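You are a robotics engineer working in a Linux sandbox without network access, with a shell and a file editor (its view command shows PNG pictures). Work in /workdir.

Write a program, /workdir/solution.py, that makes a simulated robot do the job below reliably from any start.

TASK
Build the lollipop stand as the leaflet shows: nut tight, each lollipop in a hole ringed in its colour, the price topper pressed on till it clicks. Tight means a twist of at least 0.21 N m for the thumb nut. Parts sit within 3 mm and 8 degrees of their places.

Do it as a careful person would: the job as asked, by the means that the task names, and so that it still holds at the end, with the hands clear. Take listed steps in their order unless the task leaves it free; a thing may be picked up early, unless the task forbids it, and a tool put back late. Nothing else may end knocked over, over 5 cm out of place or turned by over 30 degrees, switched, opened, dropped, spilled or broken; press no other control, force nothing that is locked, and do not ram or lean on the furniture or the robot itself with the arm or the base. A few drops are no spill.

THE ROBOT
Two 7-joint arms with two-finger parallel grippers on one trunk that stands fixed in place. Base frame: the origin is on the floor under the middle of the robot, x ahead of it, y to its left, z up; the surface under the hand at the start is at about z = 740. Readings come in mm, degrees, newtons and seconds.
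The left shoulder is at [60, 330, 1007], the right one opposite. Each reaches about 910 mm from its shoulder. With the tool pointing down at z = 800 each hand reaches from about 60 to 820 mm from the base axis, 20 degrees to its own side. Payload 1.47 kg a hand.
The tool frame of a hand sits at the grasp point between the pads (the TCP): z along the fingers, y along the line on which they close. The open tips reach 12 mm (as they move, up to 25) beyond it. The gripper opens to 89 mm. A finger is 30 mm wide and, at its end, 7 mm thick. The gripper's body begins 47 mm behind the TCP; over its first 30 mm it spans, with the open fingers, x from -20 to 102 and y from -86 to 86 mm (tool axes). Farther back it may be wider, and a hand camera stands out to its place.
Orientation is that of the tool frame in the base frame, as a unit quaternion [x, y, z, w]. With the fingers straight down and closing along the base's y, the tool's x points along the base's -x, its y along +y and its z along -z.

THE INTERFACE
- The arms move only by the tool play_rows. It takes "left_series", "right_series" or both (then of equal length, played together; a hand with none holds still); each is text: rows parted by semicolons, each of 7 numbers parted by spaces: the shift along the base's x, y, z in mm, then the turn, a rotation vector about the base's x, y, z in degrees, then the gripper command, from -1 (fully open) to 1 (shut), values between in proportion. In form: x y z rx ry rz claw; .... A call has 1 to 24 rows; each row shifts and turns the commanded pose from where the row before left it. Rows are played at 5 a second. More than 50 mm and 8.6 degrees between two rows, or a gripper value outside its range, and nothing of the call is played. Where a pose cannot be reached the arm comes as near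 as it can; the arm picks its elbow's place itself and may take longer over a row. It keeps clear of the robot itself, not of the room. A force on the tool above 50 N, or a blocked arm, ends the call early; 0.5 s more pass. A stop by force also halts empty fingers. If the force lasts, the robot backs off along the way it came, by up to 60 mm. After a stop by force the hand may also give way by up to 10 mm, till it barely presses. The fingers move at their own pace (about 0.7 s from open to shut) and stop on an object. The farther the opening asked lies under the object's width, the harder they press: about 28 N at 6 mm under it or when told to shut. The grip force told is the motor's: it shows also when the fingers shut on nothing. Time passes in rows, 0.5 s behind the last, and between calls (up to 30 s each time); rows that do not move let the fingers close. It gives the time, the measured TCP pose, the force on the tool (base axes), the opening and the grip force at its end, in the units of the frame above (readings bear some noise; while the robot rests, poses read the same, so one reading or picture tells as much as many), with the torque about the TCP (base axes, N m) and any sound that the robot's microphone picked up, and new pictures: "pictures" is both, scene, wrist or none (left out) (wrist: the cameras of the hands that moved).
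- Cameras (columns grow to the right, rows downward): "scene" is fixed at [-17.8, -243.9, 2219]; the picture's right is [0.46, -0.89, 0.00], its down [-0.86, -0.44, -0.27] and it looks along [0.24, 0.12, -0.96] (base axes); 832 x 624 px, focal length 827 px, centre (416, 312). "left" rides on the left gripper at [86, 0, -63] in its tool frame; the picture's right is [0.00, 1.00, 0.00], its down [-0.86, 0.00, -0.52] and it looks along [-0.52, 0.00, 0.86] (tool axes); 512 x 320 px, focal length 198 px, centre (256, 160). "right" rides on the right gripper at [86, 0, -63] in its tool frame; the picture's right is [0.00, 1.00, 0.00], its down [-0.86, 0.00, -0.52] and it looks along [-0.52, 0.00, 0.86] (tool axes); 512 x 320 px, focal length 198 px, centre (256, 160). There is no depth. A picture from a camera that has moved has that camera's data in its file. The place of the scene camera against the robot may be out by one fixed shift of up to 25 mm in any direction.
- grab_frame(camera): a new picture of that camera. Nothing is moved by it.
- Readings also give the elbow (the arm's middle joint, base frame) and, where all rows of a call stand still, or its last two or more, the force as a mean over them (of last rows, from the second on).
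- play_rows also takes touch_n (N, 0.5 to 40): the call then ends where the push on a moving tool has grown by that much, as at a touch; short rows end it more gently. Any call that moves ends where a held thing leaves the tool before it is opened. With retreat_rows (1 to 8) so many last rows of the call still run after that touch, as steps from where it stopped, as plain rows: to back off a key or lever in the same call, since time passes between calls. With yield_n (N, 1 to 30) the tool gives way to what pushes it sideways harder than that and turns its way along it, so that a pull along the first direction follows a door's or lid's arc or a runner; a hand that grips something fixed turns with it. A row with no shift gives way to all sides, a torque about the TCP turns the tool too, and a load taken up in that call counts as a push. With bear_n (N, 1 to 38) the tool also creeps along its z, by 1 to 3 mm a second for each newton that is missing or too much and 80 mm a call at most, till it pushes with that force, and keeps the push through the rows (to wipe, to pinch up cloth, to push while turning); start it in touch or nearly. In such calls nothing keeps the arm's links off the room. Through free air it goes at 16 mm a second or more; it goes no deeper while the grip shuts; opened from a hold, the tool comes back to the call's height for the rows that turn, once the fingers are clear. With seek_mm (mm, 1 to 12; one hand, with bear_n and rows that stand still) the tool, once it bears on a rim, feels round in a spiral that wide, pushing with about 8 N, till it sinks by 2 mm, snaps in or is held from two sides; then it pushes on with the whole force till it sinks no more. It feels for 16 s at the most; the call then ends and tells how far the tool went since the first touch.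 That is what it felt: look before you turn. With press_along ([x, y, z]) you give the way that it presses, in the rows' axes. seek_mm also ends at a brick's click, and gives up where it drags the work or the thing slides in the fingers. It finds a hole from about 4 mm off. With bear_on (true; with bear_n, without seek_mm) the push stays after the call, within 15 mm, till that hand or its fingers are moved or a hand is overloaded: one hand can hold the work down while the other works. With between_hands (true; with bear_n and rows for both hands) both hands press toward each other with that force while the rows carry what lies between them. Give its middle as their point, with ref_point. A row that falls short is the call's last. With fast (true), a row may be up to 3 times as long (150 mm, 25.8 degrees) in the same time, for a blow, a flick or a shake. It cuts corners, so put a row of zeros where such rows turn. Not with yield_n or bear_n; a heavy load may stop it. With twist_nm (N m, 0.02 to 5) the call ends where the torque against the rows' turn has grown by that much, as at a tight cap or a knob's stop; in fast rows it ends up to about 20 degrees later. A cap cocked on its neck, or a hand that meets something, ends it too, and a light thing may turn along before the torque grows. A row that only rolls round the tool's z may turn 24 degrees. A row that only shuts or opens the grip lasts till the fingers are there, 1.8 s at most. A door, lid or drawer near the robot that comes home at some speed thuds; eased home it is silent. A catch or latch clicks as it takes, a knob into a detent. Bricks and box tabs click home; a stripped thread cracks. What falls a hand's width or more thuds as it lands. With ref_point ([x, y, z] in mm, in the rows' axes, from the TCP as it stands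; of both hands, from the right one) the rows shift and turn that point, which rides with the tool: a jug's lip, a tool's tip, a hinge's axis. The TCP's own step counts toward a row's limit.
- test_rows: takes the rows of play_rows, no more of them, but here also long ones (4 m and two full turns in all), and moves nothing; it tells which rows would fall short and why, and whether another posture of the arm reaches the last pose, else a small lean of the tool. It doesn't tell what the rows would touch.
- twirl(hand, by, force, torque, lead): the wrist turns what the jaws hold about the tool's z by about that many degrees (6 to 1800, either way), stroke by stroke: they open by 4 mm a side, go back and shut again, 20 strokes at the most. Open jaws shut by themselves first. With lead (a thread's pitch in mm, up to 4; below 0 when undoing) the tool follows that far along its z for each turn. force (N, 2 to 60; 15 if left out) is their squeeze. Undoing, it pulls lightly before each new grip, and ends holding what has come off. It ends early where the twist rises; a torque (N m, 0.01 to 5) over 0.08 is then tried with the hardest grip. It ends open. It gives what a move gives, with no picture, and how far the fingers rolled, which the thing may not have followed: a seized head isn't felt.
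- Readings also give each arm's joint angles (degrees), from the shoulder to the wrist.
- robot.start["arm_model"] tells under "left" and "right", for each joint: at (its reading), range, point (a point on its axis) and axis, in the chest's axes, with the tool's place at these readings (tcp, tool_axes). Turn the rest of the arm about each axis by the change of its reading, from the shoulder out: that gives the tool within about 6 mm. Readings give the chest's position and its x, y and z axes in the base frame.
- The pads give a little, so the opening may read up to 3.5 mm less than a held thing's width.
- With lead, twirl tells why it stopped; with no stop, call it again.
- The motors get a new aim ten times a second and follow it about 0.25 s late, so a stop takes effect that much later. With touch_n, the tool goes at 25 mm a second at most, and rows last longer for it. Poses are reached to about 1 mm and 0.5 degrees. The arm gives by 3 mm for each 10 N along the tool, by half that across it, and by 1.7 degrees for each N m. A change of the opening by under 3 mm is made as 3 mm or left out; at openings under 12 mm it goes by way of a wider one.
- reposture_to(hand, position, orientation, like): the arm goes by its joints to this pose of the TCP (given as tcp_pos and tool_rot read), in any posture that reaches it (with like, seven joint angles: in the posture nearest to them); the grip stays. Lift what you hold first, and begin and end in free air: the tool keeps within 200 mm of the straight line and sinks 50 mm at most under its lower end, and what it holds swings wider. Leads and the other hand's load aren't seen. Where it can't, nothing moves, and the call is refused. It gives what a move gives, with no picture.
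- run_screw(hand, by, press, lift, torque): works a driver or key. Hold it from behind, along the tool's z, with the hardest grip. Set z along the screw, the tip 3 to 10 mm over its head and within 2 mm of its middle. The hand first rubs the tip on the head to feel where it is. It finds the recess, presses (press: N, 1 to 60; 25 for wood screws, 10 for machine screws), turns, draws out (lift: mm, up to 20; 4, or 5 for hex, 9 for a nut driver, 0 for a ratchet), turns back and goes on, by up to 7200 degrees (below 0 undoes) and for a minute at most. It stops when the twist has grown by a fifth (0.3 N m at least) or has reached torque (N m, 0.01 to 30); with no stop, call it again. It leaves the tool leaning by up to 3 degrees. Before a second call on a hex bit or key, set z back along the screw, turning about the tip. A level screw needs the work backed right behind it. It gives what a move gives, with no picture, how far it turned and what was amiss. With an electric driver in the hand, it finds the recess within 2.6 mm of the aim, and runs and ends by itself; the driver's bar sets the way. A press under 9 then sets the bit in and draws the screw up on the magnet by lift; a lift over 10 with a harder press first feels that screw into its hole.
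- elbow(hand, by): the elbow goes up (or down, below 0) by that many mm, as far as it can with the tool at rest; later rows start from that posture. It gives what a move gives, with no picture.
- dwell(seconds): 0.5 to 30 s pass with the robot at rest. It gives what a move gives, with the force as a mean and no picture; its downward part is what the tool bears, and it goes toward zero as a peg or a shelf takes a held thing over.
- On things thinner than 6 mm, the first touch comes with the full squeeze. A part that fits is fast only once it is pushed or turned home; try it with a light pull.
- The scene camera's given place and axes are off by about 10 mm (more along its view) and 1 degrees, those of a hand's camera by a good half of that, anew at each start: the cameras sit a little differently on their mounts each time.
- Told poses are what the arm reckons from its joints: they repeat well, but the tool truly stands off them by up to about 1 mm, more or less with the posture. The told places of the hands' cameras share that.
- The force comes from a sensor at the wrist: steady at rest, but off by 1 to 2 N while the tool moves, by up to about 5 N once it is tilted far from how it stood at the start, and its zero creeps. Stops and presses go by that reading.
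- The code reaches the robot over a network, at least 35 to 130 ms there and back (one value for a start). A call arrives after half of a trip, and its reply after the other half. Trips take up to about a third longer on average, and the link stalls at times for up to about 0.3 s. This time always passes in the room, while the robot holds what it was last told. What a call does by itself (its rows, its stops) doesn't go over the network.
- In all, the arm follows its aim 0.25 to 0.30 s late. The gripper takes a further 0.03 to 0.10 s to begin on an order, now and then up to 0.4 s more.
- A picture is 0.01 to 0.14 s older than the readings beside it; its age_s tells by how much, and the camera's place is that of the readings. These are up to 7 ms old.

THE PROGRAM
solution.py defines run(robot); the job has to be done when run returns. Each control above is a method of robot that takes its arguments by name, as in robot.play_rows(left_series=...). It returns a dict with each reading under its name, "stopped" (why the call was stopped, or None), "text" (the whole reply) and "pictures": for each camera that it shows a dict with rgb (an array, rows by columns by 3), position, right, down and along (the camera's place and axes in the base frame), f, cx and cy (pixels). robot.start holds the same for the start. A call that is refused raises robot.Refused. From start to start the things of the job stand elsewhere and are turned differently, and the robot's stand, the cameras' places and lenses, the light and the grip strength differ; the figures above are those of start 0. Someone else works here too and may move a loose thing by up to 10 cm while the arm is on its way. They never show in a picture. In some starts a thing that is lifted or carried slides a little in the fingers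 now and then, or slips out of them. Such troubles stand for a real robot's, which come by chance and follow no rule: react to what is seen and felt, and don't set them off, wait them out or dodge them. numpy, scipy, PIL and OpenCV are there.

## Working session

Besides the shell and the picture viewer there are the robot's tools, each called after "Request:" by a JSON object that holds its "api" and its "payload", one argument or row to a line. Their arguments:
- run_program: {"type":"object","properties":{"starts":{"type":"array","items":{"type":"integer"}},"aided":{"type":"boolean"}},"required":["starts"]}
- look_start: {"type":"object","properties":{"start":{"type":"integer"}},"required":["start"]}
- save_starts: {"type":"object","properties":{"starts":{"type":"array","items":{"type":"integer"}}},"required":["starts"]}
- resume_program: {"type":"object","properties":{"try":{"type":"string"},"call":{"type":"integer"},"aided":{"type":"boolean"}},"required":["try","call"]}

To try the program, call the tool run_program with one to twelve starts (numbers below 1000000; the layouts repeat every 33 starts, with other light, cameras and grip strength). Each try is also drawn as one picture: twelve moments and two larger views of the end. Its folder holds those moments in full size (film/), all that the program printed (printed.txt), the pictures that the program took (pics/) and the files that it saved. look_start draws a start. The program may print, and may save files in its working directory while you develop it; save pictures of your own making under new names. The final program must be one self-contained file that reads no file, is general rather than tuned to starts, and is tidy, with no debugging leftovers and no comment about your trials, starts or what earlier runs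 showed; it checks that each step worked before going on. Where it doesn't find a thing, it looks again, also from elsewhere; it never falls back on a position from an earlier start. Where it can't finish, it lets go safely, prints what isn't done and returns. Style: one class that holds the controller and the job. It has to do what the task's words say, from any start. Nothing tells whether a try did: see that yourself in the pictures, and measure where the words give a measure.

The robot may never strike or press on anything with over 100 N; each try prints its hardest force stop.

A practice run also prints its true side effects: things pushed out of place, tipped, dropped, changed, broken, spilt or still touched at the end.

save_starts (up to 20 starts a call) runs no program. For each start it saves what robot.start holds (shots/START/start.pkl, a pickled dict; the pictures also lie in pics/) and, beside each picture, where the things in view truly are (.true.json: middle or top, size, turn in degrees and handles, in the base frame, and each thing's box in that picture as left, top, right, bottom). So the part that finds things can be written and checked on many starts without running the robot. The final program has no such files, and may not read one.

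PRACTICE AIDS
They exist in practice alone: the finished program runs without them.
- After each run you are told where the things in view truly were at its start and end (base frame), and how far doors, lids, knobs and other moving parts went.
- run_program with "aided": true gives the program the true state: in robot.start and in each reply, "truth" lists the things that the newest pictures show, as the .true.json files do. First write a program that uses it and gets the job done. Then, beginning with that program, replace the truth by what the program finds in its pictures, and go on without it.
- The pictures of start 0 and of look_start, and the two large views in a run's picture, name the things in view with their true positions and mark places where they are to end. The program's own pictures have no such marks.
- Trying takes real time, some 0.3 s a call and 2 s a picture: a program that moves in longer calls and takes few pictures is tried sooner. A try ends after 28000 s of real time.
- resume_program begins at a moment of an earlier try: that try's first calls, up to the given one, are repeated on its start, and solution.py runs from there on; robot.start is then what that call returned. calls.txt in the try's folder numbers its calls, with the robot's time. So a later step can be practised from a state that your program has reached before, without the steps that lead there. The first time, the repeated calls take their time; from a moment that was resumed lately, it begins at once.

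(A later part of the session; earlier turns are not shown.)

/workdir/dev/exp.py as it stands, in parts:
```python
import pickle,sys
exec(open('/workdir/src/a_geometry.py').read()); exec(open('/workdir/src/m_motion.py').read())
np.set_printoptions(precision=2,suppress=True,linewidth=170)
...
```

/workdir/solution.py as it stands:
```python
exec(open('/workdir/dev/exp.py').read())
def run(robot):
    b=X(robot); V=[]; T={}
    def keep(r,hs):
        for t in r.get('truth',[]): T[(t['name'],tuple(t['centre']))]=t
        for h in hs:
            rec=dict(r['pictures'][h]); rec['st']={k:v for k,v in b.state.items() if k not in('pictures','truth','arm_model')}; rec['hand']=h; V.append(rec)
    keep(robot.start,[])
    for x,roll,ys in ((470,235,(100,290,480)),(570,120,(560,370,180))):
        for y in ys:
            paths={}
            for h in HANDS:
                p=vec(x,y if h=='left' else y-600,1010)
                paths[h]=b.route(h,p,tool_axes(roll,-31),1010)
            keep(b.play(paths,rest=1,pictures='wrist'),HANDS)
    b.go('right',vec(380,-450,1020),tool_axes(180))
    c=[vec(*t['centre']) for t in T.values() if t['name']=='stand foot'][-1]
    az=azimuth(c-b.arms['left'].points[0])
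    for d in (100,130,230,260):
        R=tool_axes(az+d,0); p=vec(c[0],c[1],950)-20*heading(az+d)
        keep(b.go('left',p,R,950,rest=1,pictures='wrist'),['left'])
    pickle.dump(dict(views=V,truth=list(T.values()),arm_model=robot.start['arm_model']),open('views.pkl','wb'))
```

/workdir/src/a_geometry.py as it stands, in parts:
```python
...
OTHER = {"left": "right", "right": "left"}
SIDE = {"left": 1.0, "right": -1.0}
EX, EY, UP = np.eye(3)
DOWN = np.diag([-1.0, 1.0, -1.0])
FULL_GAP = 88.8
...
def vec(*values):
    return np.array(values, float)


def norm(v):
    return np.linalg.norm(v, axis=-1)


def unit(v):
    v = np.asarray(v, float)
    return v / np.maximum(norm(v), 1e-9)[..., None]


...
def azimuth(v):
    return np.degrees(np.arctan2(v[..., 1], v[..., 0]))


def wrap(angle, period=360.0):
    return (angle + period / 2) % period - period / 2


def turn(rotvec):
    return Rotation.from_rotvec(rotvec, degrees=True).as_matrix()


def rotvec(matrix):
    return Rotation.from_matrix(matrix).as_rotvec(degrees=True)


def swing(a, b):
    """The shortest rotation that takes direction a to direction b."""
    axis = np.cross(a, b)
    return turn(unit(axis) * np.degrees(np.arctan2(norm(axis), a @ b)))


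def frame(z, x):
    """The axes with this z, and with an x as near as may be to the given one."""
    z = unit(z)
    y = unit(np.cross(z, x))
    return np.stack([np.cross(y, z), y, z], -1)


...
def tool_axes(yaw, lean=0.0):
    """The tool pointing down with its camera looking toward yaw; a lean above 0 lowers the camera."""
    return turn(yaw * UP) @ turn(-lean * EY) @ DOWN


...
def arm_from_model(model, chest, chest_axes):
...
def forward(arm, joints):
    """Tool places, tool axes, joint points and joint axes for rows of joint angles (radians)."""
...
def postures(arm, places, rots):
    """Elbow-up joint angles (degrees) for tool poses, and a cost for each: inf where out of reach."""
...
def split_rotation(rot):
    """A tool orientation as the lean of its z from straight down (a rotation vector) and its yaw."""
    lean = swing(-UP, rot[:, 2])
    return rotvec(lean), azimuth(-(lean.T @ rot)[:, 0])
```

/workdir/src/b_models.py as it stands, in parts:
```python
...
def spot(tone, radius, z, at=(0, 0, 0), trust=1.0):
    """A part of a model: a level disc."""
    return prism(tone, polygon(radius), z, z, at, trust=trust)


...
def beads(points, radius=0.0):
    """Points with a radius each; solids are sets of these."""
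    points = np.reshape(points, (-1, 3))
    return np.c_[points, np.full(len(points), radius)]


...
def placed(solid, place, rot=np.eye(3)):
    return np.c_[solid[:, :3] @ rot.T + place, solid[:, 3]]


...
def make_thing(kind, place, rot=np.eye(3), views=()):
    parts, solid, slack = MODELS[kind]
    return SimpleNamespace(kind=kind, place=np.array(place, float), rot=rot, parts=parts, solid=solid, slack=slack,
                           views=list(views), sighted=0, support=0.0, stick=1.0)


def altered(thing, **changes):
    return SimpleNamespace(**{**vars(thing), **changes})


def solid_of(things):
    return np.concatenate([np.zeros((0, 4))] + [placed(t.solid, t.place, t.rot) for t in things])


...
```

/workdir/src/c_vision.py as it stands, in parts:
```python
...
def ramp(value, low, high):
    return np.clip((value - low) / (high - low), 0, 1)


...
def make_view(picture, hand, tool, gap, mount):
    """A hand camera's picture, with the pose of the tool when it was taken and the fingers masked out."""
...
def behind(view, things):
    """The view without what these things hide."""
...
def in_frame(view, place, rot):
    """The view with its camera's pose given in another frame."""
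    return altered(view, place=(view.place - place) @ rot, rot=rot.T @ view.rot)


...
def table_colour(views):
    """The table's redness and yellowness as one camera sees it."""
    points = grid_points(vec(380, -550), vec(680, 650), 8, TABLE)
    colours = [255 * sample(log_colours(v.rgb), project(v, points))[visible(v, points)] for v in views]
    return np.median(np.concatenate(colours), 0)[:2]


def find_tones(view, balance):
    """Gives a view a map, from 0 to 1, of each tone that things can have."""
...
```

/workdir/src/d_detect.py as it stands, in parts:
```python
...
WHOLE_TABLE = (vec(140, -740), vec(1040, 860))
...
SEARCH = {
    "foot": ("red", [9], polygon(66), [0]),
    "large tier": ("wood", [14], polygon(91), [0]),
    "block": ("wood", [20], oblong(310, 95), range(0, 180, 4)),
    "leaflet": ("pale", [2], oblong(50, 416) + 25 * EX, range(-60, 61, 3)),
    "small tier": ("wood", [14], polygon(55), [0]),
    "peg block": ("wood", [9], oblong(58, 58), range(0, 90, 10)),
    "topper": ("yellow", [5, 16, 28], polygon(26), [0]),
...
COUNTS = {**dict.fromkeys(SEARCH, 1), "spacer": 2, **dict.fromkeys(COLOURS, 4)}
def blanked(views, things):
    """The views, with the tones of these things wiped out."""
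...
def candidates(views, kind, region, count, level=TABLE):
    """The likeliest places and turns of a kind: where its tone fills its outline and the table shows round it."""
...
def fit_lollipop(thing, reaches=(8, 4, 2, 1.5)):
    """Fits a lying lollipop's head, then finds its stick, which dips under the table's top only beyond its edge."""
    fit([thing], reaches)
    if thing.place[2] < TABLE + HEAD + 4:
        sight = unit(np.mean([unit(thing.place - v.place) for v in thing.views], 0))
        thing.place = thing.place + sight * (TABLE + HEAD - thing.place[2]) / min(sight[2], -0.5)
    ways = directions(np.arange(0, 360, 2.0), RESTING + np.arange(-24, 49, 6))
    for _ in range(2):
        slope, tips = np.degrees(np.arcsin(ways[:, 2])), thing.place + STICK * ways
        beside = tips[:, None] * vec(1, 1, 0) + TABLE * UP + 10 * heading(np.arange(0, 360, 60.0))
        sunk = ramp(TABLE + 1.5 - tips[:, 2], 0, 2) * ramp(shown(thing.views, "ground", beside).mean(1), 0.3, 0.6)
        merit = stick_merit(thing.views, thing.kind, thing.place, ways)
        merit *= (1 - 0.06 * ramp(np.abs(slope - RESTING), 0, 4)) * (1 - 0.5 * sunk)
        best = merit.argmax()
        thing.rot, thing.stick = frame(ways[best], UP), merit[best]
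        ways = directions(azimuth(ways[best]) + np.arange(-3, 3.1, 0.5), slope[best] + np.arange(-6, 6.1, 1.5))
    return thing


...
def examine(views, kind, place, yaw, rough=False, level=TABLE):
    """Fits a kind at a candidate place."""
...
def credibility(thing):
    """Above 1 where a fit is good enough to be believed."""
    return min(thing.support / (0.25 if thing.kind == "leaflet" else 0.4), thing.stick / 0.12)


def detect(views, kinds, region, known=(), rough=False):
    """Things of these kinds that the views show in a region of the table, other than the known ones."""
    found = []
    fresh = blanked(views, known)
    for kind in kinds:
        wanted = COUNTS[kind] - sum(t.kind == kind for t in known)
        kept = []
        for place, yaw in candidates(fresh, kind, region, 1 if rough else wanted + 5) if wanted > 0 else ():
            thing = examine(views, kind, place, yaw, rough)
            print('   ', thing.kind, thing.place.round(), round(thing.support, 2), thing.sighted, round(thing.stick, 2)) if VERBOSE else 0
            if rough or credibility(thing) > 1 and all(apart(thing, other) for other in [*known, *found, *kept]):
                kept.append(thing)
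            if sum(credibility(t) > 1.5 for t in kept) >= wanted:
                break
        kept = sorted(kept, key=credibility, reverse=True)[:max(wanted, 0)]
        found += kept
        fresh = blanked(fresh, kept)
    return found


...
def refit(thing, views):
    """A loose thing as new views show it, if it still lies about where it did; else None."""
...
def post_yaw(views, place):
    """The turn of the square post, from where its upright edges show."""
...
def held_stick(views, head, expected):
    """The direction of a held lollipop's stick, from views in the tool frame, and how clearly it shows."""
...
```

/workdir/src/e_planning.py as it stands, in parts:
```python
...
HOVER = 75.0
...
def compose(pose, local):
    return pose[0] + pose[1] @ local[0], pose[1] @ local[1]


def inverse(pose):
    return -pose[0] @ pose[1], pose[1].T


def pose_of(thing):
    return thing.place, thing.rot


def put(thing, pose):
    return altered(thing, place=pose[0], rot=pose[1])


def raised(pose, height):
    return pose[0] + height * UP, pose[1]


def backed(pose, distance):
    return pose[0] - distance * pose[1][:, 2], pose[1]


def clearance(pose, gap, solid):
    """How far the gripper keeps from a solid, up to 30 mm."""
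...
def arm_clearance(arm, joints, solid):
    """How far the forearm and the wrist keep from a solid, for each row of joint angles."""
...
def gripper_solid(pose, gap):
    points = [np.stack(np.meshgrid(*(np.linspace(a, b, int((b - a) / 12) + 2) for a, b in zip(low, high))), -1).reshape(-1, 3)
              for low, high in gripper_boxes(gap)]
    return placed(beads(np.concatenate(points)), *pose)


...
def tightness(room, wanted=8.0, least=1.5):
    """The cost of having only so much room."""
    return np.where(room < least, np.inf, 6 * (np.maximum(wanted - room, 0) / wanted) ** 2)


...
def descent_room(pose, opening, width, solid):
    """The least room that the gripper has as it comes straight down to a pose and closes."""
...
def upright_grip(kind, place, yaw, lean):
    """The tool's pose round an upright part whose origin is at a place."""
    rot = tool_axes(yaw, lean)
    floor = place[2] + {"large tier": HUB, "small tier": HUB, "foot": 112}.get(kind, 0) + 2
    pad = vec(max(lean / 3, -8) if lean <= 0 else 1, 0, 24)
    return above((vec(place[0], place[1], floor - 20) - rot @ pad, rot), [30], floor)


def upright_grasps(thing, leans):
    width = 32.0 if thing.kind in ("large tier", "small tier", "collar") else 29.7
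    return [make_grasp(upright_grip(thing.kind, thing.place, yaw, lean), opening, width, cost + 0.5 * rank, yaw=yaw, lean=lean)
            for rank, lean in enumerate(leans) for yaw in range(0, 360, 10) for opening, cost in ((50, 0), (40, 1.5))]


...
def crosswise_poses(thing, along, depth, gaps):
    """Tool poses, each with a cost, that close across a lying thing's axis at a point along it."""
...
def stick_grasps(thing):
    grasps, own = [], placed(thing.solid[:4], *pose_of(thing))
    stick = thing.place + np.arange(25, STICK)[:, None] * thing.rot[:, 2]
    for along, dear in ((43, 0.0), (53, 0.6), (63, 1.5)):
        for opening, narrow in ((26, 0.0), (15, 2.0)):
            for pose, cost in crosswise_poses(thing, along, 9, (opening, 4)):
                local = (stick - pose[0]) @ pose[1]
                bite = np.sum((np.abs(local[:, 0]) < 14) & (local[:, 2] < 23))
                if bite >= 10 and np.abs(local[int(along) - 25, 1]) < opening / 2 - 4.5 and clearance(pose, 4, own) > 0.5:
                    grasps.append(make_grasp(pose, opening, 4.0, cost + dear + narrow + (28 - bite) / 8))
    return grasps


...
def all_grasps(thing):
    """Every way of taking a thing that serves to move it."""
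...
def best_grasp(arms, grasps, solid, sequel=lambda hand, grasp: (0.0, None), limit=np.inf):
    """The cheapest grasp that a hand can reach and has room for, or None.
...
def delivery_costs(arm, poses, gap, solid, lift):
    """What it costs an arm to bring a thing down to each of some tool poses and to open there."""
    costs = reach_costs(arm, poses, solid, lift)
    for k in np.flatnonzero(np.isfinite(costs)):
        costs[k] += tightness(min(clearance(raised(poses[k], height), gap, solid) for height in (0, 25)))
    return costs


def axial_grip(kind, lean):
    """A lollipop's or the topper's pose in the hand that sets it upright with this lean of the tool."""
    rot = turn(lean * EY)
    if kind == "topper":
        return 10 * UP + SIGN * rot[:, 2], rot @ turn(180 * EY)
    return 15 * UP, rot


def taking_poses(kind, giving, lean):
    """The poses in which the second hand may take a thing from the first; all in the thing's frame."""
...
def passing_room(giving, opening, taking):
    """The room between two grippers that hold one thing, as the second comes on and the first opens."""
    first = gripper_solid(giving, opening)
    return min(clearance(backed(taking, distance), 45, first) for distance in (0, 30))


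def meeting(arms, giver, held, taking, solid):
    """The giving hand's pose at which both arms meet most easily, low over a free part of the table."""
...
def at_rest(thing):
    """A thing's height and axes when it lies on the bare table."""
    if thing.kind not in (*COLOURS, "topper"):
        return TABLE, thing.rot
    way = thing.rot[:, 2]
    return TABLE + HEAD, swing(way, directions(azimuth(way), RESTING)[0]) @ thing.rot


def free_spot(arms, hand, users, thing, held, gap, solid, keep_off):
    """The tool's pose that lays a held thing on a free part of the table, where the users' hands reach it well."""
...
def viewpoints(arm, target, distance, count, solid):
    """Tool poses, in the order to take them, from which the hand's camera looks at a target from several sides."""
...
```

```bash
cd /workdir && python - <<'E'
s=open('src/d_detect.py').read()
s=s.replace("(1 - 0.06 * ramp(np.abs(slope - RESTING), 0, 4))","(1 - 0.15 * ramp(np.abs(slope - RESTING), 0, 5))")
s=s.replace("""            print('   ', thing.kind, thing.place.round(), round(thing.support, 2), thing.sighted, round(thing.stick, 2)) if VERBOSE else 0\n""","")
open('src/d_detect.py','w').write(s)
s=open('src/e_planning.py').read()
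s=s.replace("""        for opening, narrow in ((26, 0.0), (15, 2.0)):
            for pose, cost in crosswise_poses(thing, along, 9, (opening, 4)):""","""        for opening, depth, narrow in ((26, 14, 0.0), (16, 9, 2.0)):
            for pose, cost in crosswise_poses(thing, along, depth, (opening, 4)):""")
open('src/e_planning.py','w').write(s)
E
cp src/m_motion.py dev/old_motion.py; sed -i "s#/workdir/src/m_motion.py#/workdir/dev/old_motion.py#" dev/exp.py
cat > src/m_motion.py <<'E'


# ----------------------------------------------------------------- the job

# The parts in the leaflet's order, each with its seat's height over the table and the tool's leans that clear the post.
COLUMN = (("spacer", 16, (35, 39)), ("large tier", 38, (30, 34)), ("spacer", 80, (22, 28)),
          ("small tier", 102, (0, -12, 12)), ("collar", 140, (0, -10, 10)), ("nut", 149, (0,)))
TAPER = (105, 137)
PITCH, TIGHT = 1.25, 0.3
GAUGES = ("foot", "large tier", "small tier")
# Passes over the table: x, the cameras' yaw, and the left hand's y at each stop; the right hand keeps 600 from it.
SURVEYS = (((470, 235, (100, 290, 480)), (570, 120, (560, 370, 180))),
           ((340, 130, (520, 340, 160)), (450, 200, (60, 240, 420))),
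           ((380, 180, (110, 330, 550)), (600, 170, (460, 290, 120))))


class Setback(Exception):
    """A step has failed in a way that a fresh look may mend."""


class StandBuilder:
    """The controller of both arms, and the job."""

    def __init__(self, robot):
        self.robot = robot
        self.state = dict(robot.start)
        chest, chest_axes = np.array(self.state["chest position"]), np.array(self.state["chest axes"])
        self.arms = {h: arm_from_model(robot.start["arm_model"][h], chest, chest_axes) for h in HANDS}
        self.aim = {h: self.pose(h) for h in HANDS}
        self.gap = dict.fromkeys(HANDS, FULL_GAP)
        self.held = dict.fromkeys(HANDS)
        self.mounts = {h: np.zeros(6) for h in HANDS}
        self.balance = {}
        self.references = []
        self.loose = []
        self.stack = []
        self.planted = {}
        self.sighted = set()
        self.tight = self.clicked = False

    # ------------------------------------------------------------ controller

    def pose(self, hand):
        return np.array(self.state[f"{hand}_tcp_pos"]), Rotation.from_quat(self.state[f"{hand}_tool_rot"]).as_matrix()

    def force(self, hand):
        return np.array(self.state[f"{hand}_ft_force"])

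    def opening(self, hand):
        return self.state[f"{hand}_finger_gap"]

    def call(self, control, **options):
        reply = getattr(self.robot, control)(**options)
        self.state.update(reply)
        return reply

    def steps(self, hand, path, step, sweep):
        """Cuts a path of poses into steps of at most step mm and sweep degrees; gives the pose after each."""
        poses = [self.aim[hand]]
        for place, rot in path:
            start, start_rot = poses[-1]
            spin = rotvec(rot @ start_rot.T)
            count = max(1, int(np.ceil(max(norm(place - start) / step, norm(spin) / sweep))))
            poses += [(start + s * (place - start), turn(s * spin) @ start_rot) for s in np.arange(1, count + 1) / count]
        return poses[1:]

    def rows(self, hand, poses):
        claw = 1 - 2 * self.gap[hand] / FULL_GAP
        rows = [np.r_[b[0] - a[0], rotvec(b[1] @ a[1].T), claw] for a, b in zip([self.aim[hand], *poses], poses)]
        return "; ".join(" ".join(f"{value:.4f}" for value in row) for row in rows)

    def play(self, paths, step=48.0, sweep=8.4, rest=0, look=False, **options):
        """Plays a path of poses for each hand named. Gives why it was stopped, if it was."""
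        series = {h: self.steps(h, path, step, sweep) for h, path in paths.items()}
        length = max(len(poses) for poses in series.values()) + max(rest, look)
        for first in range(0, length, 24):
            part = {h: (poses + poses[-1:] * length)[first:min(first + 24, length)] for h, poses in series.items()}
            texts = {f"{h}_series": self.rows(h, poses) for h, poses in part.items()}
            pictures = "wrist" if look and first + 24 >= length else "none"
            stopped = self.call("play_rows", pictures=pictures, **texts, **options)["stopped"]
            for hand, poses in part.items():
                self.aim[hand] = self.commanded(hand, poses, stopped, options)
            if stopped:
                return stopped
        return None

    def commanded(self, hand, poses, stopped, options):
        """The pose that the next rows will start from."""
        place, rot = self.pose(hand)
        if "bear_n" in options or stopped and "on the row's line" not in stopped:
            return place, rot
        if stopped:
            start, way = self.aim[hand][0], unit(poses[-1][0] - self.aim[hand][0])
            return start + way * ((place - start) @ way), min(poses, key=lambda pose: norm(pose[0] - place))[1]
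        astray = norm(place - poses[-1][0]) > 6 or norm(rotvec(rot @ poses[-1][1].T)) > 4
        return (place, rot) if astray else poses[-1]

    def move(self, hand, pose=None, **options):
        """Moves a hand in a straight line."""
        return self.play({hand: [pose or self.aim[hand]]}, **options)

    def shift(self, hand, by, **options):
        return self.move(hand, (self.aim[hand][0] + by, self.aim[hand][1]), **options)

    def grip(self, hand, gap, **options):
        """Drives the fingers to an opening, and waits for them."""
        self.gap[hand] = float(np.clip(gap, 0, FULL_GAP))
        self.move(hand, **options)

    def settle(self, hand, pose, point=0 * UP, tolerance=0.4):
        """Moves a hand to a pose, and corrects it till a point of the tool truly stands plumb with its place."""
        self.move(hand, pose, step=12, rest=1)
        for _ in range(3):
            error = (compose(pose, (point, np.eye(3)))[0] - compose(self.pose(hand), (point, np.eye(3)))[0]) * vec(1, 1, 0)
            if norm(error) < tolerance:
                break
            self.shift(hand, 0.8 * error, rest=1)

    def route(self, hand, pose, height=0.0, inset=0.0, bulge=0.0):
        """A path to a pose that turns the wrist the way round which its joints allow.

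        It keeps to a height but for an inset at each end, and bulges toward the robot."""
        (start, start_rot), (place, rot) = self.aim[hand], pose
        arm, now = self.arms[hand], np.array(self.state[f"{hand}_joint angles"])
        between = forward(arm, np.radians(np.linspace(now, postures(arm, place, rot)[0][0], 12)))[1]
        yaws = np.unwrap([split_rotation(r)[1] for r in [start_rot, *between, rot]], period=360)
        first, last = np.r_[split_rotation(start_rot)[0], yaws[0]], np.r_[split_rotation(rot)[0], yaws[-1]]
        count = int(np.ceil(max((norm(place - start) + 2 * bulge) / 45, norm(last - first) / 8, 1 + 3 * (inset > 0))))
        path = []
        for s in np.linspace(0, 1, count + 1):
            point, angles = start + s * (place - start) - bulge * np.sin(np.pi * s) * EX, first + s * (last - first)
            point[2] += max(height - point[2], 0) * (min(1, s / inset, (1 - s) / inset) if inset else 1)
            path.append((point, turn(angles[:3]) @ tool_axes(angles[3])))
        return path[int(path[0][0][2] < start[2] + 0.5):] + [pose] * int(path[-1][0][2] > place[2] + 0.5)

    def room_along(self, hand, poses, solid, tree):
        """The room that a hand, its arm and its load have at each of some poses; and which poses are out of reach."""
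        joints, costs = postures(self.arms[hand], *(np.array(part) for part in zip(*poses)))
        gaps = {self.gap[hand], self.opening(hand)} if self.held[hand] is None else {self.opening(hand)}
        room = np.array([min(clearance(pose, gap, solid) for gap in gaps) for pose in poses])
        if self.held[hand] is not None:
            load = solid_of([self.held[hand]])
            load = load[::len(load) // 150 + 1]
            for k, pose in enumerate(poses):
                body = placed(load, *pose)
                away, nearest = tree.query(body[:, :3])
                room[k] = min(room[k], (np.minimum(away - solid[nearest, 3], body[:, 2] - TABLE) - body[:, 3]).min())
        able = np.isfinite(costs)
        return np.minimum(room, np.where(able, arm_clearance(self.arms[hand], joints, solid), np.inf)), ~able

    def travel(self, hand, pose, **options):
        """Takes a hand to a pose by the lowest way that is free."""
        other = OTHER[hand]
        solid = np.r_[self.solid(), gripper_solid(self.pose(other), self.opening(other)),
                      solid_of([self.carried(other)] if self.held[other] is not None else [])]
        tree = cKDTree(solid[:, :3])
        wanted = min(18, self.room_along(hand, [self.aim[hand], pose], solid, tree)[0].min() - 1)
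        low = min(self.aim[hand][0][2], pose[0][2])
        ways = [(0, 0, 0)] + [(height, inset, bulge) for bulge in (0, 110) for height in range(880, 1200, 55)
                              for inset in (0.3, 0) if height > low]
        best, limit = None, np.inf
        for rank, way in enumerate(ways):
            if 0.1 * rank >= limit:
                break
            path = self.route(hand, pose, *way)
            room, beyond = self.room_along(hand, self.steps(hand, path, 24, 9), solid, tree)
            cost = 0.1 * rank + 0.3 * beyond.sum() + max(wanted - room.min(), 0) * 0.5
            if cost < limit and room.min() > min(wanted, 3):
                best, limit = path, cost
        if best is None:
            raise Setback(f"the {hand} hand finds no free way")
        stopped = self.play({hand: best}, **options)
        self.check_load(hand)
        if not stopped and self.aim[hand][0] is not pose[0] and norm(self.aim[hand][0] - pose[0]) < 60:
            stopped = self.move(hand, pose, **options)
        if stopped or norm(self.pose(hand)[0] - pose[0]) > 6:
            raise Setback(f"the {hand} hand did not get where it was sent ({stopped})")

    def park(self, hand):
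        """Takes a hand out of the other's way."""
        pose = vec(340, 460 * SIDE[hand], 1030), tool_axes(180 + 20 * SIDE[hand])
        if norm(self.aim[hand][0] - pose[0]) > 10:
            self.travel(hand, pose)
            if abs(self.state[f"{hand}_joint angles"][2]) > 25:
                self.call("reposture_to", hand=hand, position=pose[0].tolist(), like=postures(self.arms[hand], *pose)[0][0].tolist(),
                          orientation=Rotation.from_matrix(pose[1]).as_quat().tolist())
                self.aim[hand] = self.pose(hand)
E
cat > src/n_seeing.py <<'E'

    # ---------------------------------------------------------------- seeing

    def view(self, hand):
        """A hand camera's newest picture."""
        if hand not in (self.state["pictures"] or {}):
            self.move(hand, look=True)
        view = make_view(self.state["pictures"][hand], hand, self.pose(hand), self.opening(hand), self.mounts[hand])
        if hand in self.balance:
            find_tones(view, self.balance[hand])
        return view

    def built(self):
        return self.stack + list(self.planted.values())

    def solid(self, without=None):
        return solid_of([t for t in self.loose + self.built() if t is not without])

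    def carried(self, hand):
        """What a hand holds, where it is now."""
        return put(self.held[hand], compose(self.pose(hand), pose_of(self.held[hand])))

    def gauge(self):
        """The topmost part of the stand that shows well where the stand is."""
        return [t for t in self.stack if t.kind in GAUGES][-1]

    def follow(self, part, seen):
        """Moves all that is built along with one of its parts."""
        spin = seen.rot @ part.rot.T if norm(rotvec(seen.rot @ part.rot.T)) > 3 else np.eye(3)
        start, end = part.place * vec(1, 1, 0), seen.place * vec(1, 1, 0)
        for thing in self.built():
            thing.place, thing.rot = end + spin @ (thing.place - start), spin @ thing.rot
        part.rot = seen.rot

    def find_stand(self, views, region):
        """Finds the stand again, wherever in a region it has got to. Gives how far that is from where it was."""
        gauge = self.gauge()
        level, was = gauge.place[2], gauge.place
        tried = [examine(views, gauge.kind, place, yaw, level=level)
                 for place, yaw in [(was, 0)] + candidates(blanked(views, self.stack[1:-1]), gauge.kind, region, 2, level)]
        seen = max(tried, key=lambda t: t.support)
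        if credibility(seen) < 1:
            raise Setback("the stand is not to be seen")
        spin = wrap(azimuth(seen.rot[:, 0]) - azimuth(gauge.rot[:, 0]), 90) if gauge.kind in RINGS else 0
        self.follow(gauge, altered(seen, rot=turn(spin * UP) @ gauge.rot))
        return norm(gauge.place - was)

    def scan(self, passes):
        """Pictures of the table from above, taken with both hands."""
        views, solid = [], self.solid()
        self.gap = dict.fromkeys(HANDS, FULL_GAP)
        for x, yaw, stops in passes:
            for y in stops:
                height = 1010 + 50 * (len(self.stack) > len(COLUMN) + 1)
                poses = {h: (vec(x, y - 300 + 300 * SIDE[h], height), tool_axes(yaw, -31)) for h in HANDS}
                if min(clearance(pose, FULL_GAP, solid) for pose in poses.values()) > 25:
                    self.play({h: self.route(h, poses[h], height) for h in HANDS}, look=True)
                    views += [self.view(h) for h in HANDS]
        return views

    def calibrate(self, views):
        """Learns each camera's colour cast and mounting from the first pictures of the table."""
        for hand in HANDS:
            self.balance[hand] = table_colour([v for v in views if v.hand == hand])
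        for view in views:
            find_tones(view, self.balance[view.hand])
        marks = [altered(t, views=views) for t in detect(views, ("foot", "large tier", "block"), WHOLE_TABLE, rough=True)]
        fit(marks, (14, 8, 5, 3, 2), self.mounts)
        self.references = detect(views, [k for k in SEARCH if k not in COLOURS], WHOLE_TABLE)
        self.references = [t for t in self.references if t.kind not in ("leaflet", "topper", "peg block")]
        fit(self.references, (3, 2), self.mounts)

    def missing(self):
        known = [t.kind for t in self.loose + self.built()]
        return [kind for kind, count in COUNTS.items() if known.count(kind) < count]

    def survey(self):
        """Finds everything on the table; while something is missing, looks again from elsewhere."""
        views = []
        for passes in SURVEYS:
            views = views[-12:] + self.scan(passes)
            if not self.balance:
                self.calibrate(views)
            if not self.stack:
                self.stack = detect(views, ["foot"], WHOLE_TABLE)
            elif self.find_stand(views, WHOLE_TABLE) > 4:
                self.sighted.clear()
            known = self.loose if passes is not SURVEYS[0] else []
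            self.loose = known + detect(views, [k for k in SEARCH if k != "foot"], WHOLE_TABLE, self.built() + known)
            for thing in self.loose + self.stack:
                thing.views = []
            if not self.missing():
                break

    def look_round(self, hand, target, distance, count):
        """Pictures of a place from several sides."""
        self.park(OTHER[hand])
        self.gap[hand] = FULL_GAP
        views = []
        for pose in viewpoints(self.arms[hand], target, distance, count, self.solid()):
            self.travel(hand, pose, look=True)
            views.append(self.view(hand))
        return views

    def sight_stand(self, hand):
        """Measures with one hand's camera just where the stand is and how it is turned."""
        for _ in range(3):
            if hand in self.sighted:
                return
            axis = self.stack[0].place
            views = self.look_round(hand, axis + 90 * UP, 215 + 40 * bool(self.planted), 4)
            if self.find_stand(views, (axis[:2] - 150, axis[:2] + 150)) < 15:
                marks = [altered(t, views=views) for t in self.stack if t.kind in GAUGES][-2:]
                self.references = self.references[:9] + marks
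                fit(self.references, (4, 2, 1.5), self.mounts)
                self.follow(self.gauge(), marks[-1])
                if marks[-1].kind == "foot":
                    self.stack[0].rot = turn(post_yaw(views, self.stack[0].place) * UP)
                self.sighted.add(hand)
        if hand not in self.sighted:
            raise Setback("the stand does not stay where it is")
E
cat > src/o_handling.py <<'E'

    # -------------------------------------------------------------- handling

    def check_load(self, hand):
        held = self.held[hand]
        if held is not None and self.opening(hand) < held.width - 3:
            self.held[hand] = None
            raise Setback(f"the {held.kind} has slipped out of the {hand} hand")

    def pinch(self, hand, width, **options):
        """Closes the fingers, and tells whether they have something of this width between them."""
        self.grip(hand, width - 10, **options)
        return width - 2.5 < self.opening(hand) < width + 2.5

    def pick(self, thing, grasp):
        """Takes a thing off the table, with a last look at it on the way down."""
        hand = grasp.hand
        self.park(OTHER[hand])
        self.gap[hand] = grasp.opening
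        self.travel(hand, raised(grasp.pose, HOVER), look=True)
        seen = refit(thing, [self.view(hand)])
        if seen is None or norm(seen.place - thing.place) > 8:
            raise Setback(f"the {thing.kind} is not where it was")
        spin = turn(rotvec(seen.rot @ thing.rot.T) * UP) if thing.kind in (*COLOURS, "topper") else np.eye(3)
        pose = (seen.place - thing.place) * vec(1, 1, 0) + thing.place + spin @ (grasp.pose[0] - thing.place), spin @ grasp.pose[1]
        if descent_room(pose, grasp.opening, grasp.width, self.solid(thing)) < 0:
            pose = grasp.pose
        self.move(hand, raised(pose, 32))
        self.shift(hand, (pose[0] - self.pose(hand)[0]) * vec(0.7, 0.7, 0) + (pose[0][2] - self.aim[hand][0][2]) * UP, step=5, touch_n=5)
        if self.pose(hand)[0][2] > pose[0][2] + 3:
            raise Setback(f"the fingers met something on their way to the {thing.kind}")
        if not self.pinch(hand, grasp.width, look=True):
            raise Setback(f"the fingers did not close on the {thing.kind}")
        self.loose = [t for t in self.loose if t is not thing]
        self.take(hand, seen, grasp.width)
        self.lift(hand)

    def take(self, hand, thing, width):
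        """Notes how a thing sits between the fingers that have just closed on it."""
        tool = self.pose(hand)
        place, rot = compose(inverse(tool), pose_of(thing))
        if thing.kind in (*COLOURS, "topper"):
            rot = swing(rot[:, 2], unit(rot[:, 2] * vec(1, width > 20 and thing.kind in COLOURS, 1))) @ rot
        thing = put(thing, compose(tool, (place * vec(1, 0, 1), rot)))
        if thing.kind not in (*COLOURS, "topper"):
            thing = refit(thing, [self.view(hand)]) or thing
            place, rot = compose(inverse(tool), pose_of(thing))
        self.held[hand] = altered(thing, place=place * vec(1, 0, 1), rot=rot, width=width, views=[])

    def lift(self, hand):
        """Lifts what a hand has taken, drawing it out first if it lies under the stand's rim."""
        body, axis = solid_of([self.carried(hand)]), self.stack[0].place
        under = 98 - (norm(body[:, :2] - axis[:2]) - body[:, 3]).min()
        if len(self.stack) > 2 and under > 0 and body[:, 2].min() < TABLE + 30:
            self.shift(hand, 4 * UP)
            self.shift(hand, under * unit((self.aim[hand][0] - axis) * vec(1, 1, 0)), step=10)
        self.shift(hand, 12 * UP, step=6)
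        self.shift(hand, (HOVER - 12) * UP, step=25)
        self.check_load(hand)

    def release(self, hand, gap):
        self.held[hand] = None
        self.grip(hand, gap)

    def lay_down(self, hand, users=()):
        """Lays what a hand holds on a free part of the table that the users' hands reach well."""
        held, thing = self.held[hand], self.carried(hand)
        gap, level = min(held.width + 18, 50), put(thing, compose(self.rest_axes, pose_of(held)) if False else pose_of(thing))
        keep_off = None if thing.kind == "foot" else self.stack[0].place
        pose = free_spot(self.arms, hand, users or [hand], level, held, gap, self.solid(), keep_off)
        if pose is None:
            raise Setback(f"there is no room to lay the {held.kind} down")
        self.travel(hand, raised(pose, HOVER))
        self.move(hand, raised(pose, 14), step=25)
        self.move(hand, raised(pose, -6), step=3, touch_n=2.5)
        self.check_load(hand)
        thing = self.carried(hand)
        height, rot = at_rest(thing)
        self.loose.append(put(thing, (vec(*thing.place[:2], height), rot)))
        self.release(hand, gap)
        self.shift(hand, HOVER * UP, step=25)

    def relocate(self, thing, users):
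        """Moves a thing to where it is easier to take."""
        grasp = best_grasp(self.arms, all_grasps(thing), self.solid(thing))
        if grasp is None:
            raise Setback(f"no hand can take the {thing.kind}")
        self.pick(thing, grasp)
        self.lay_down(grasp.hand, users)

    def hand_over(self, giver, lean, taking):
        """Passes a lollipop or the topper to the other hand, which takes it by its upper end."""
        taker, held = OTHER[giver], self.held[giver]
        giving = meeting(self.arms, giver, held, taking, self.solid())
        if giving is None:
            raise Setback("the hands find no place to meet")
        self.travel(giver, giving)
        width, opening, standoff = (4.5, 30, 60) if held.kind == "topper" else (2 * HEAD, 45, 45)
        self.gap[taker] = opening
        expected = pose_of(self.carried(giver))
        self.travel(taker, backed(compose(expected, taking), standoff))
        self.play({h: [self.aim[h]] for h in HANDS}, look=True)
        self.check_load(giver)
        slack = vec(3, 3, 5, 3, 3, 5) if held.kind == "topper" else vec(3, 3, 5, 0.02, 0.02, 0.02)
        seen = fit([altered(held, place=0 * UP, rot=np.eye(3), slack=slack,
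                            views=[in_frame(self.view(h), *expected) for h in HANDS])], (10, 6, 3, 2))
        if seen.support < 0.3:
            raise Setback(f"the {held.kind} does not sit in the {giver} hand as it should")
        pose = compose(compose(expected, pose_of(seen)), taking)
        self.move(taker, backed(pose, standoff - 10))
        self.shift(taker, pose[0] - self.pose(taker)[0], step=5, touch_n=4)
        if norm(self.pose(taker)[0] - pose[0]) > 4 or not self.pinch(taker, width):
            self.grip(taker, opening)
            self.move(taker, backed(self.aim[taker], standoff))
            raise Setback(f"the {taker} hand did not get hold of the {held.kind}")
        self.held[taker] = altered(put(held, axial_grip(held.kind, lean)), width=width)
        self.release(giver, held.width + 22)
        self.move(giver, backed(self.aim[giver], 60), step=20)
        self.check_load(taker)
        self.park(giver)
E
cat > src/p_job.py <<'E'

    # ------------------------------------------------------------ the column

    def lying(self, kind):
        things = [t for t in self.loose if t.kind == kind]
        if not things:
            raise Setback(f"no {kind} is to be seen")
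        return things

    def holes(self, colour):
        """The free holes ringed in a colour: each as its tier's place in the stack and its ring's number."""
        return [(k, n) for k, part in enumerate(self.stack) for n, ring in enumerate(RINGS.get(part.kind, ()))
                if ring[0] == colour and (k, n) not in self.planted]

    def hole_place(self, hole):
        part = self.stack[hole[0]]
        return part.place + part.rot @ RINGS[part.kind][hole[1]][1]

    def finished_solid(self):
        """The stand as it will be."""
        foot = self.stack[0]
        parts = [make_thing(kind, foot.place + seat * UP, foot.rot) for kind, seat, _ in COLUMN]
        return solid_of([foot, *parts, *(make_thing(colour, p.place + p.rot @ at + (STICK - HOLE_DEPTH) * UP, DOWN)
                                         for p in parts for colour, at in RINGS.get(p.kind, ()))])

    def crowding(self):
        """The loose parts that the finished stand would cover or keep the hands from."""
        axis, stand = self.stack[0].place, self.finished_solid()
        for thing in self.loose:
            near = norm(solid_of([thing])[:, :2] - axis[:2]).min()
            if thing.kind in (*COLOURS, "topper", "nut", "collar", "spacer", "small tier") and near < 190:
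                fixed = solid_of([t for t in self.loose if t.kind in ("block", "peg block", "leaflet")])
                grasp = best_grasp(self.arms, all_grasps(thing), np.r_[stand, fixed], limit=4)
                if near < 104 or grasp is None:
                    yield thing

    def make_room(self):
        """Moves aside what lies too near the foot, while the hands can still get at it."""
        self.sight_stand("left")
        for thing in list(self.crowding()):
            if best_grasp(self.arms, all_grasps(thing), self.solid(thing)) is not None:
                self.relocate(thing, HANDS if thing.kind in (*COLOURS, "topper") else ["left"])

    def plan_threading(self, kind, seat, leans):
        """The best part of a kind, with a grasp that brings it onto the post; and the hands that reach the post."""
        foot, yaws = self.stack[0], np.arange(0, 360, 10)
        solid = solid_of(self.loose + self.stack[1:]) if leans[0] else self.solid()
        costs = {(h, lean): delivery_costs(self.arms[h], [upright_grip(kind, foot.place + seat * UP, yaw, lean) for yaw in yaws],
                                           50, solid, POST_TOP + 15 - seat) + 0.5 * (h not in self.sighted)
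                 for h in HANDS for lean in leans}

        def sequel_for(thing):
            def sequel(hand, grasp):
                spins = yaws - grasp.yaw
                if kind in RINGS:
                    spins = azimuth(foot.rot[:, 0]) - azimuth(thing.rot[:, 0]) + np.arange(0, 360, 90)
                dear = costs[hand, grasp.lean][np.round((grasp.yaw + spins) / 10).astype(int) % len(yaws)]
                dear = dear + np.abs(wrap(spins)) / 300
                return dear.min(), spins[dear.argmin()]
            return sequel
        plans = [(best_grasp(self.arms, upright_grasps(t, leans), self.solid(t), sequel_for(t)), t) for t in self.lying(kind)]
        able = [h for h in HANDS if any(np.isfinite(costs[h, lean]).any() for lean in leans)]
        return *min(plans, key=lambda plan: plan[0].cost if plan[0] else np.inf), able

    def thread(self, kind, seat, leans):
        """Brings a part down the post onto its seat."""
        self.sight_stand("left")
        for _ in range(3):
            grasp, thing, able = self.plan_threading(kind, seat, leans)
            if not able:
                raise Setback("no hand reaches the post")
            if grasp is None:
                self.relocate(thing, able[:1])
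            elif grasp.hand not in self.sighted:
                self.sight_stand(grasp.hand)
            else:
                break
        else:
            raise Setback(f"no hand can bring the {kind} to the post")
        hand = grasp.hand
        self.pick(thing, grasp)
        yaw = azimuth(self.carried(hand).rot[:, 0]) + grasp.plan
        if kind in RINGS:
            yaw += wrap(azimuth(self.stack[0].rot[:, 0]) - yaw, 90)
        self.travel(hand, self.on_post(hand, POST_TOP + 15, yaw), look=True)
        self.check_stand(hand)
        self.lower(hand, seat, yaw)
        part = altered(self.carried(hand), place=self.stack[0].place + seat * UP)
        self.stack.append(altered(part, rot=turn(azimuth(part.rot[:, 0]) * UP)))
        if kind == "nut":
            self.held[hand] = None
            self.screw(hand)
        else:
            self.release(hand, 50)
        self.shift(hand, (TABLE + POST_TOP + 45 - self.aim[hand][0][2]) * UP, step=25, look=True)
        self.check_stand(hand)

    def on_post(self, hand, height, yaw):
        """The tool's pose that holds its part upright on the post's axis."""
        return compose((self.stack[0].place + height * UP, turn(yaw * UP)), inverse(pose_of(self.held[hand])))

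    def check_stand(self, hand):
        """Corrects the stand's place by a hand's newest picture, as far as its load leaves the stand in sight."""
        view, gauge = self.view(hand), self.gauge()
        if self.held[hand] is not None:
            view = behind(view, [self.carried(hand)])
        seen = fit([altered(gauge, views=[view])], (8, 4, 2, 1.5))
        if seen.sighted >= 40:
            if seen.support < 0.3:
                raise Setback("the stand is not where it was")
            self.follow(gauge, seen)

    def lower(self, hand, seat, yaw):
        """Lowers a held part over the stud and along the post till it bears on its seat."""
        held = self.held[hand]
        end = seat + 7 * (held.kind == "nut")
        twists = [4, -4, 8, -8, 13, -13, 19, -19, 26, -26, 34, -34, 42, -42]
        self.settle(hand, self.on_post(hand, POST_TOP + 3, yaw), held.place)
        for _ in range(24):
            height = self.carried(hand).place[2] - TABLE
            goal, step = next((goal, step) for goal, step in ((POST_TOP - 8, 2), (max(TAPER[1], end + 6), 5),
                                                              (max(TAPER[1] - 20, end + 6), 3), (end + 6, 5), (end - 6, 2), (-99, 0))
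                              if goal < height - 2)
            if not step:
                raise Setback(f"the {held.kind} met no seat")
            stopped = self.shift(hand, (goal - height) * UP, step=step, touch_n=4)
            self.check_load(hand)
            height = self.carried(hand).place[2] - TABLE
            if stopped and height < end + 2.5:
                return
            if stopped and held.kind in RINGS and TAPER[0] < height < TAPER[1] and twists:
                self.shift(hand, (TAPER[1] - height) * UP)
                self.settle(hand, self.on_post(hand, TAPER[1], yaw + twists.pop(0)), held.place)
            elif stopped:
                self.move(hand, rest=3, bear_n=5, seek_mm=4 if height > POST_TOP - 6 else 2, press_along=[0, 0, -1])
        raise Setback(f"the {held.kind} does not go down the post")

    def screw(self, hand):
        """Turns the nut between the fingers down the thread till it is tight."""
        for _ in range(6):
            stopped = self.call("twirl", hand=hand, by=1080, force=20, torque=TIGHT, lead=PITCH)["stopped"]
            self.aim[hand], self.gap[hand] = self.pose(hand), self.opening(hand)
            if stopped and "torque asked for" in stopped:
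                self.tight = True
                return
        raise Setback("the nut does not come tight")

    # --------------------------------------------------------- the lollipops

    def plan_passing(self, kind, targets):
        """The best thing of a kind, with a grasp from which the other hand can stand it at one of the targets.

        The targets are poses of the thing, by a key each."""
        solid, yaws, ends = self.solid(), np.arange(0, 360, 15), {}
        for hand in HANDS:
            for lean in (0, -10, -20):
                options = [(key, (place + inverse(axial_grip(kind, lean))[0] @ np.zeros((3, 3)) - tool_axes(yaw, lean) @ axial_grip(kind, lean)[0], tool_axes(yaw, lean)))
                           for key, place in targets.items() for yaw in yaws]
                costs = delivery_costs(self.arms[hand], [pose for _, pose in options], 36, solid, 50)
                ends[hand, lean] = costs.min() + abs(lean + 5) / 15 + 0.5 * (hand not in self.sighted), options[costs.argmin()]

        def sequel_for(thing):
            def sequel(hand, grasp):
                giving, best = compose(inverse(pose_of(thing)), grasp.pose), (np.inf, None)
                for lean in (0, -10, -20):
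                    cost, (key, pose) = ends[OTHER[hand], lean]
                    for taking in taking_poses(kind, giving, lean) if cost < best[0] else ():
                        total = cost + tightness(passing_room(giving, grasp.width + 22, taking), 15, 5)
                        best = min(best, (total, (lean, taking, key, pose)), key=lambda entry: entry[0])
                return best
            return sequel
        best = None, self.lying(kind)[0]
        for thing in self.lying(kind):
            grasp = best_grasp(self.arms, (socket_grasps if kind == "topper" else stick_grasps)(thing), self.solid(thing),
                               sequel_for(thing), best[0].cost if best[0] else np.inf)
            best = (grasp, thing) if grasp else best
        return best

    def fetch(self, kind, targets):
        """Gets a lollipop or the topper into the hand that is to stand it. Gives the hand, the target's key and the pose."""
        for _ in range(3):
            grasp, thing = self.plan_passing(kind, targets())
            if grasp is None:
                self.relocate(thing, HANDS)
            elif OTHER[grasp.hand] not in self.sighted:
                self.sight_stand(OTHER[grasp.hand])
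            else:
                lean, taking, key, pose = grasp.plan
                self.pick(thing, grasp)
                self.hand_over(grasp.hand, lean, taking)
                return OTHER[grasp.hand], key, pose
        raise Setback(f"no hand can bring the {kind} to the stand")

    def plant(self, colour):
        """Stands a lollipop in a free hole of its colour."""
        seated = (STICK - HOLE_DEPTH) * UP
        hand, hole, pose = self.fetch(colour, lambda: {hole: self.hole_place(hole) + seated for hole in self.holes(colour)})
        tier = self.stack[hole[0]]
        self.travel(hand, raised(pose, HOLE_DEPTH + 22), look=True)
        views = []
        for attempt in range(8):
            for height in (7, 2.5):
                mouth = self.aim_stick(hand, hole, views)
                tip, upright = self.stick_pose(hand, mouth + height * UP, pose[1])
                if height > 5:
                    self.move(hand, upright, step=10, look=True)
            self.settle(hand, upright, tip)
            self.shift(hand, -(HOLE_DEPTH + 7) * UP, step=2.5, touch_n=2)
            self.check_load(hand)
            depth = mouth[2] - compose(self.pose(hand), (tip, np.eye(3)))[0][2]
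            if depth > HOLE_DEPTH - 5:
                break
            self.shift(hand, (depth + 7) * UP, step=10, look=True)
        else:
            raise Setback(f"the {colour} lollipop does not go into its hole")
        self.release(hand, 38)
        self.planted[hole] = make_thing(colour, mouth + seated, DOWN)
        self.shift(hand, 45 * UP, step=15, look=True)

    def aim_stick(self, hand, hole, views):
        """Measures from a new picture how the held lollipop sits, and gives the place of its hole."""
        view, held, tier = self.view(hand), self.held[hand], self.stack[hole[0]]
        seen = fit([altered(tier, views=[behind(view, [self.carried(hand)])])], (8, 4, 2, 1.5))
        if seen.support < 0.25:
            raise Setback("the stand is not where it was")
        self.follow(tier, seen)
        ring = fit([altered(tier, place=self.hole_place(hole), parts=[spot(held.kind, 9.25, 0)], solid=beads(0 * UP),
                            slack=ROUND, views=[view])], (2, 1.5))
        views[:] = views[-1:] + [in_frame(view, *view.tool)]
        head = fit([altered(held, views=views[-1:], slack=vec(2, 0.3, 2, 0.02, 0.02, 0.02))], (6, 3, 2, 1.5)).place
        way, clarity = held_stick(views, head, held.rot[:, 2])
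        if clarity > 0.3:
            self.held[hand] = put(held, (head, frame(way, EX)))
        return ring.place if ring.support > 0.5 else self.hole_place(hole)

    def stick_pose(self, hand, target, rot):
        """A held stick's tip in the tool frame, and the tool's pose, near some axes, that stands it upright at a target."""
        held = self.held[hand]
        tip, rot = held.place + STICK * held.rot[:, 2], swing(rot @ held.rot[:, 2], -UP) @ rot
        return tip, (target - rot @ tip, rot)

    # --------------------------------------------------------------- the job

    def recover(self):
        """Frees the hands and takes a fresh look at everything."""
        for hand in HANDS:
            if self.held[hand] is None:
                self.grip(hand, max(self.gap[hand], min(self.opening(hand) + 15, 50)))
            if self.aim[hand][0][2] < 1000:
                near = norm(self.aim[hand][0][:2] - self.stack[0].place[:2]) < 130
                self.shift(hand, max((TABLE + POST_TOP + 70 if near else TABLE + 110) - self.aim[hand][0][2], 0) * UP, step=20)
        for hand in sorted(HANDS, key=lambda h: self.held[h] is not None):
            if self.held[hand] is not None:
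                self.lay_down(hand)
            self.park(hand)
        self.survey()

    def persist(self, done, step, *arguments):
        """Works at a step till it is done, starting afresh after each setback."""
        setbacks = 0
        while not done():
            try:
                if setbacks and troubled:
                    self.recover()
                troubled = False
                if not done():
                    step(*arguments)
            except Setback as setback:
                print(f"Setback: {setback}.")
                setbacks, troubled = setbacks + 1, True
                if setbacks > 6:
                    raise

    def build(self):
        self.persist(lambda: self.stack, self.survey)
        for count, part in enumerate(COLUMN, 2):
            if part[0] == "large tier":
                rounds = iter(range(2))
                self.persist(lambda: not any(self.crowding()), self.make_room)
            self.persist(lambda: len(self.stack) >= count, self.thread, *part)
        for colour in COLOURS:
            self.persist(lambda: not self.holes(colour), self.plant, colour)


def run(robot):
    StandBuilder(robot).build()
E
cat > build.sh <<'E'
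#!/bin/bash
# build.sh [dev]: joins the sources into solution.py; with 'dev', adds the logging shim
cd /workdir; cat src/*.py > solution.py
[ "$1" = dev ] && echo "exec(open('/workdir/dev/shim.py').read())" >> solution.py
python -m py_compile solution.py && wc -l solution.py
E
chmod +x build.sh; ./build.sh dev; ls runs/015_start33/pics | head -5; cat runs/015_start33/pics/001_left.json | head -c 400
```

```text
1772 solution.py
000_left.json
000_left.png
000_right.json
000_right.png
000_scene.jsoncat: runs/015_start33/pics/001_left.json: No such file or directory
```

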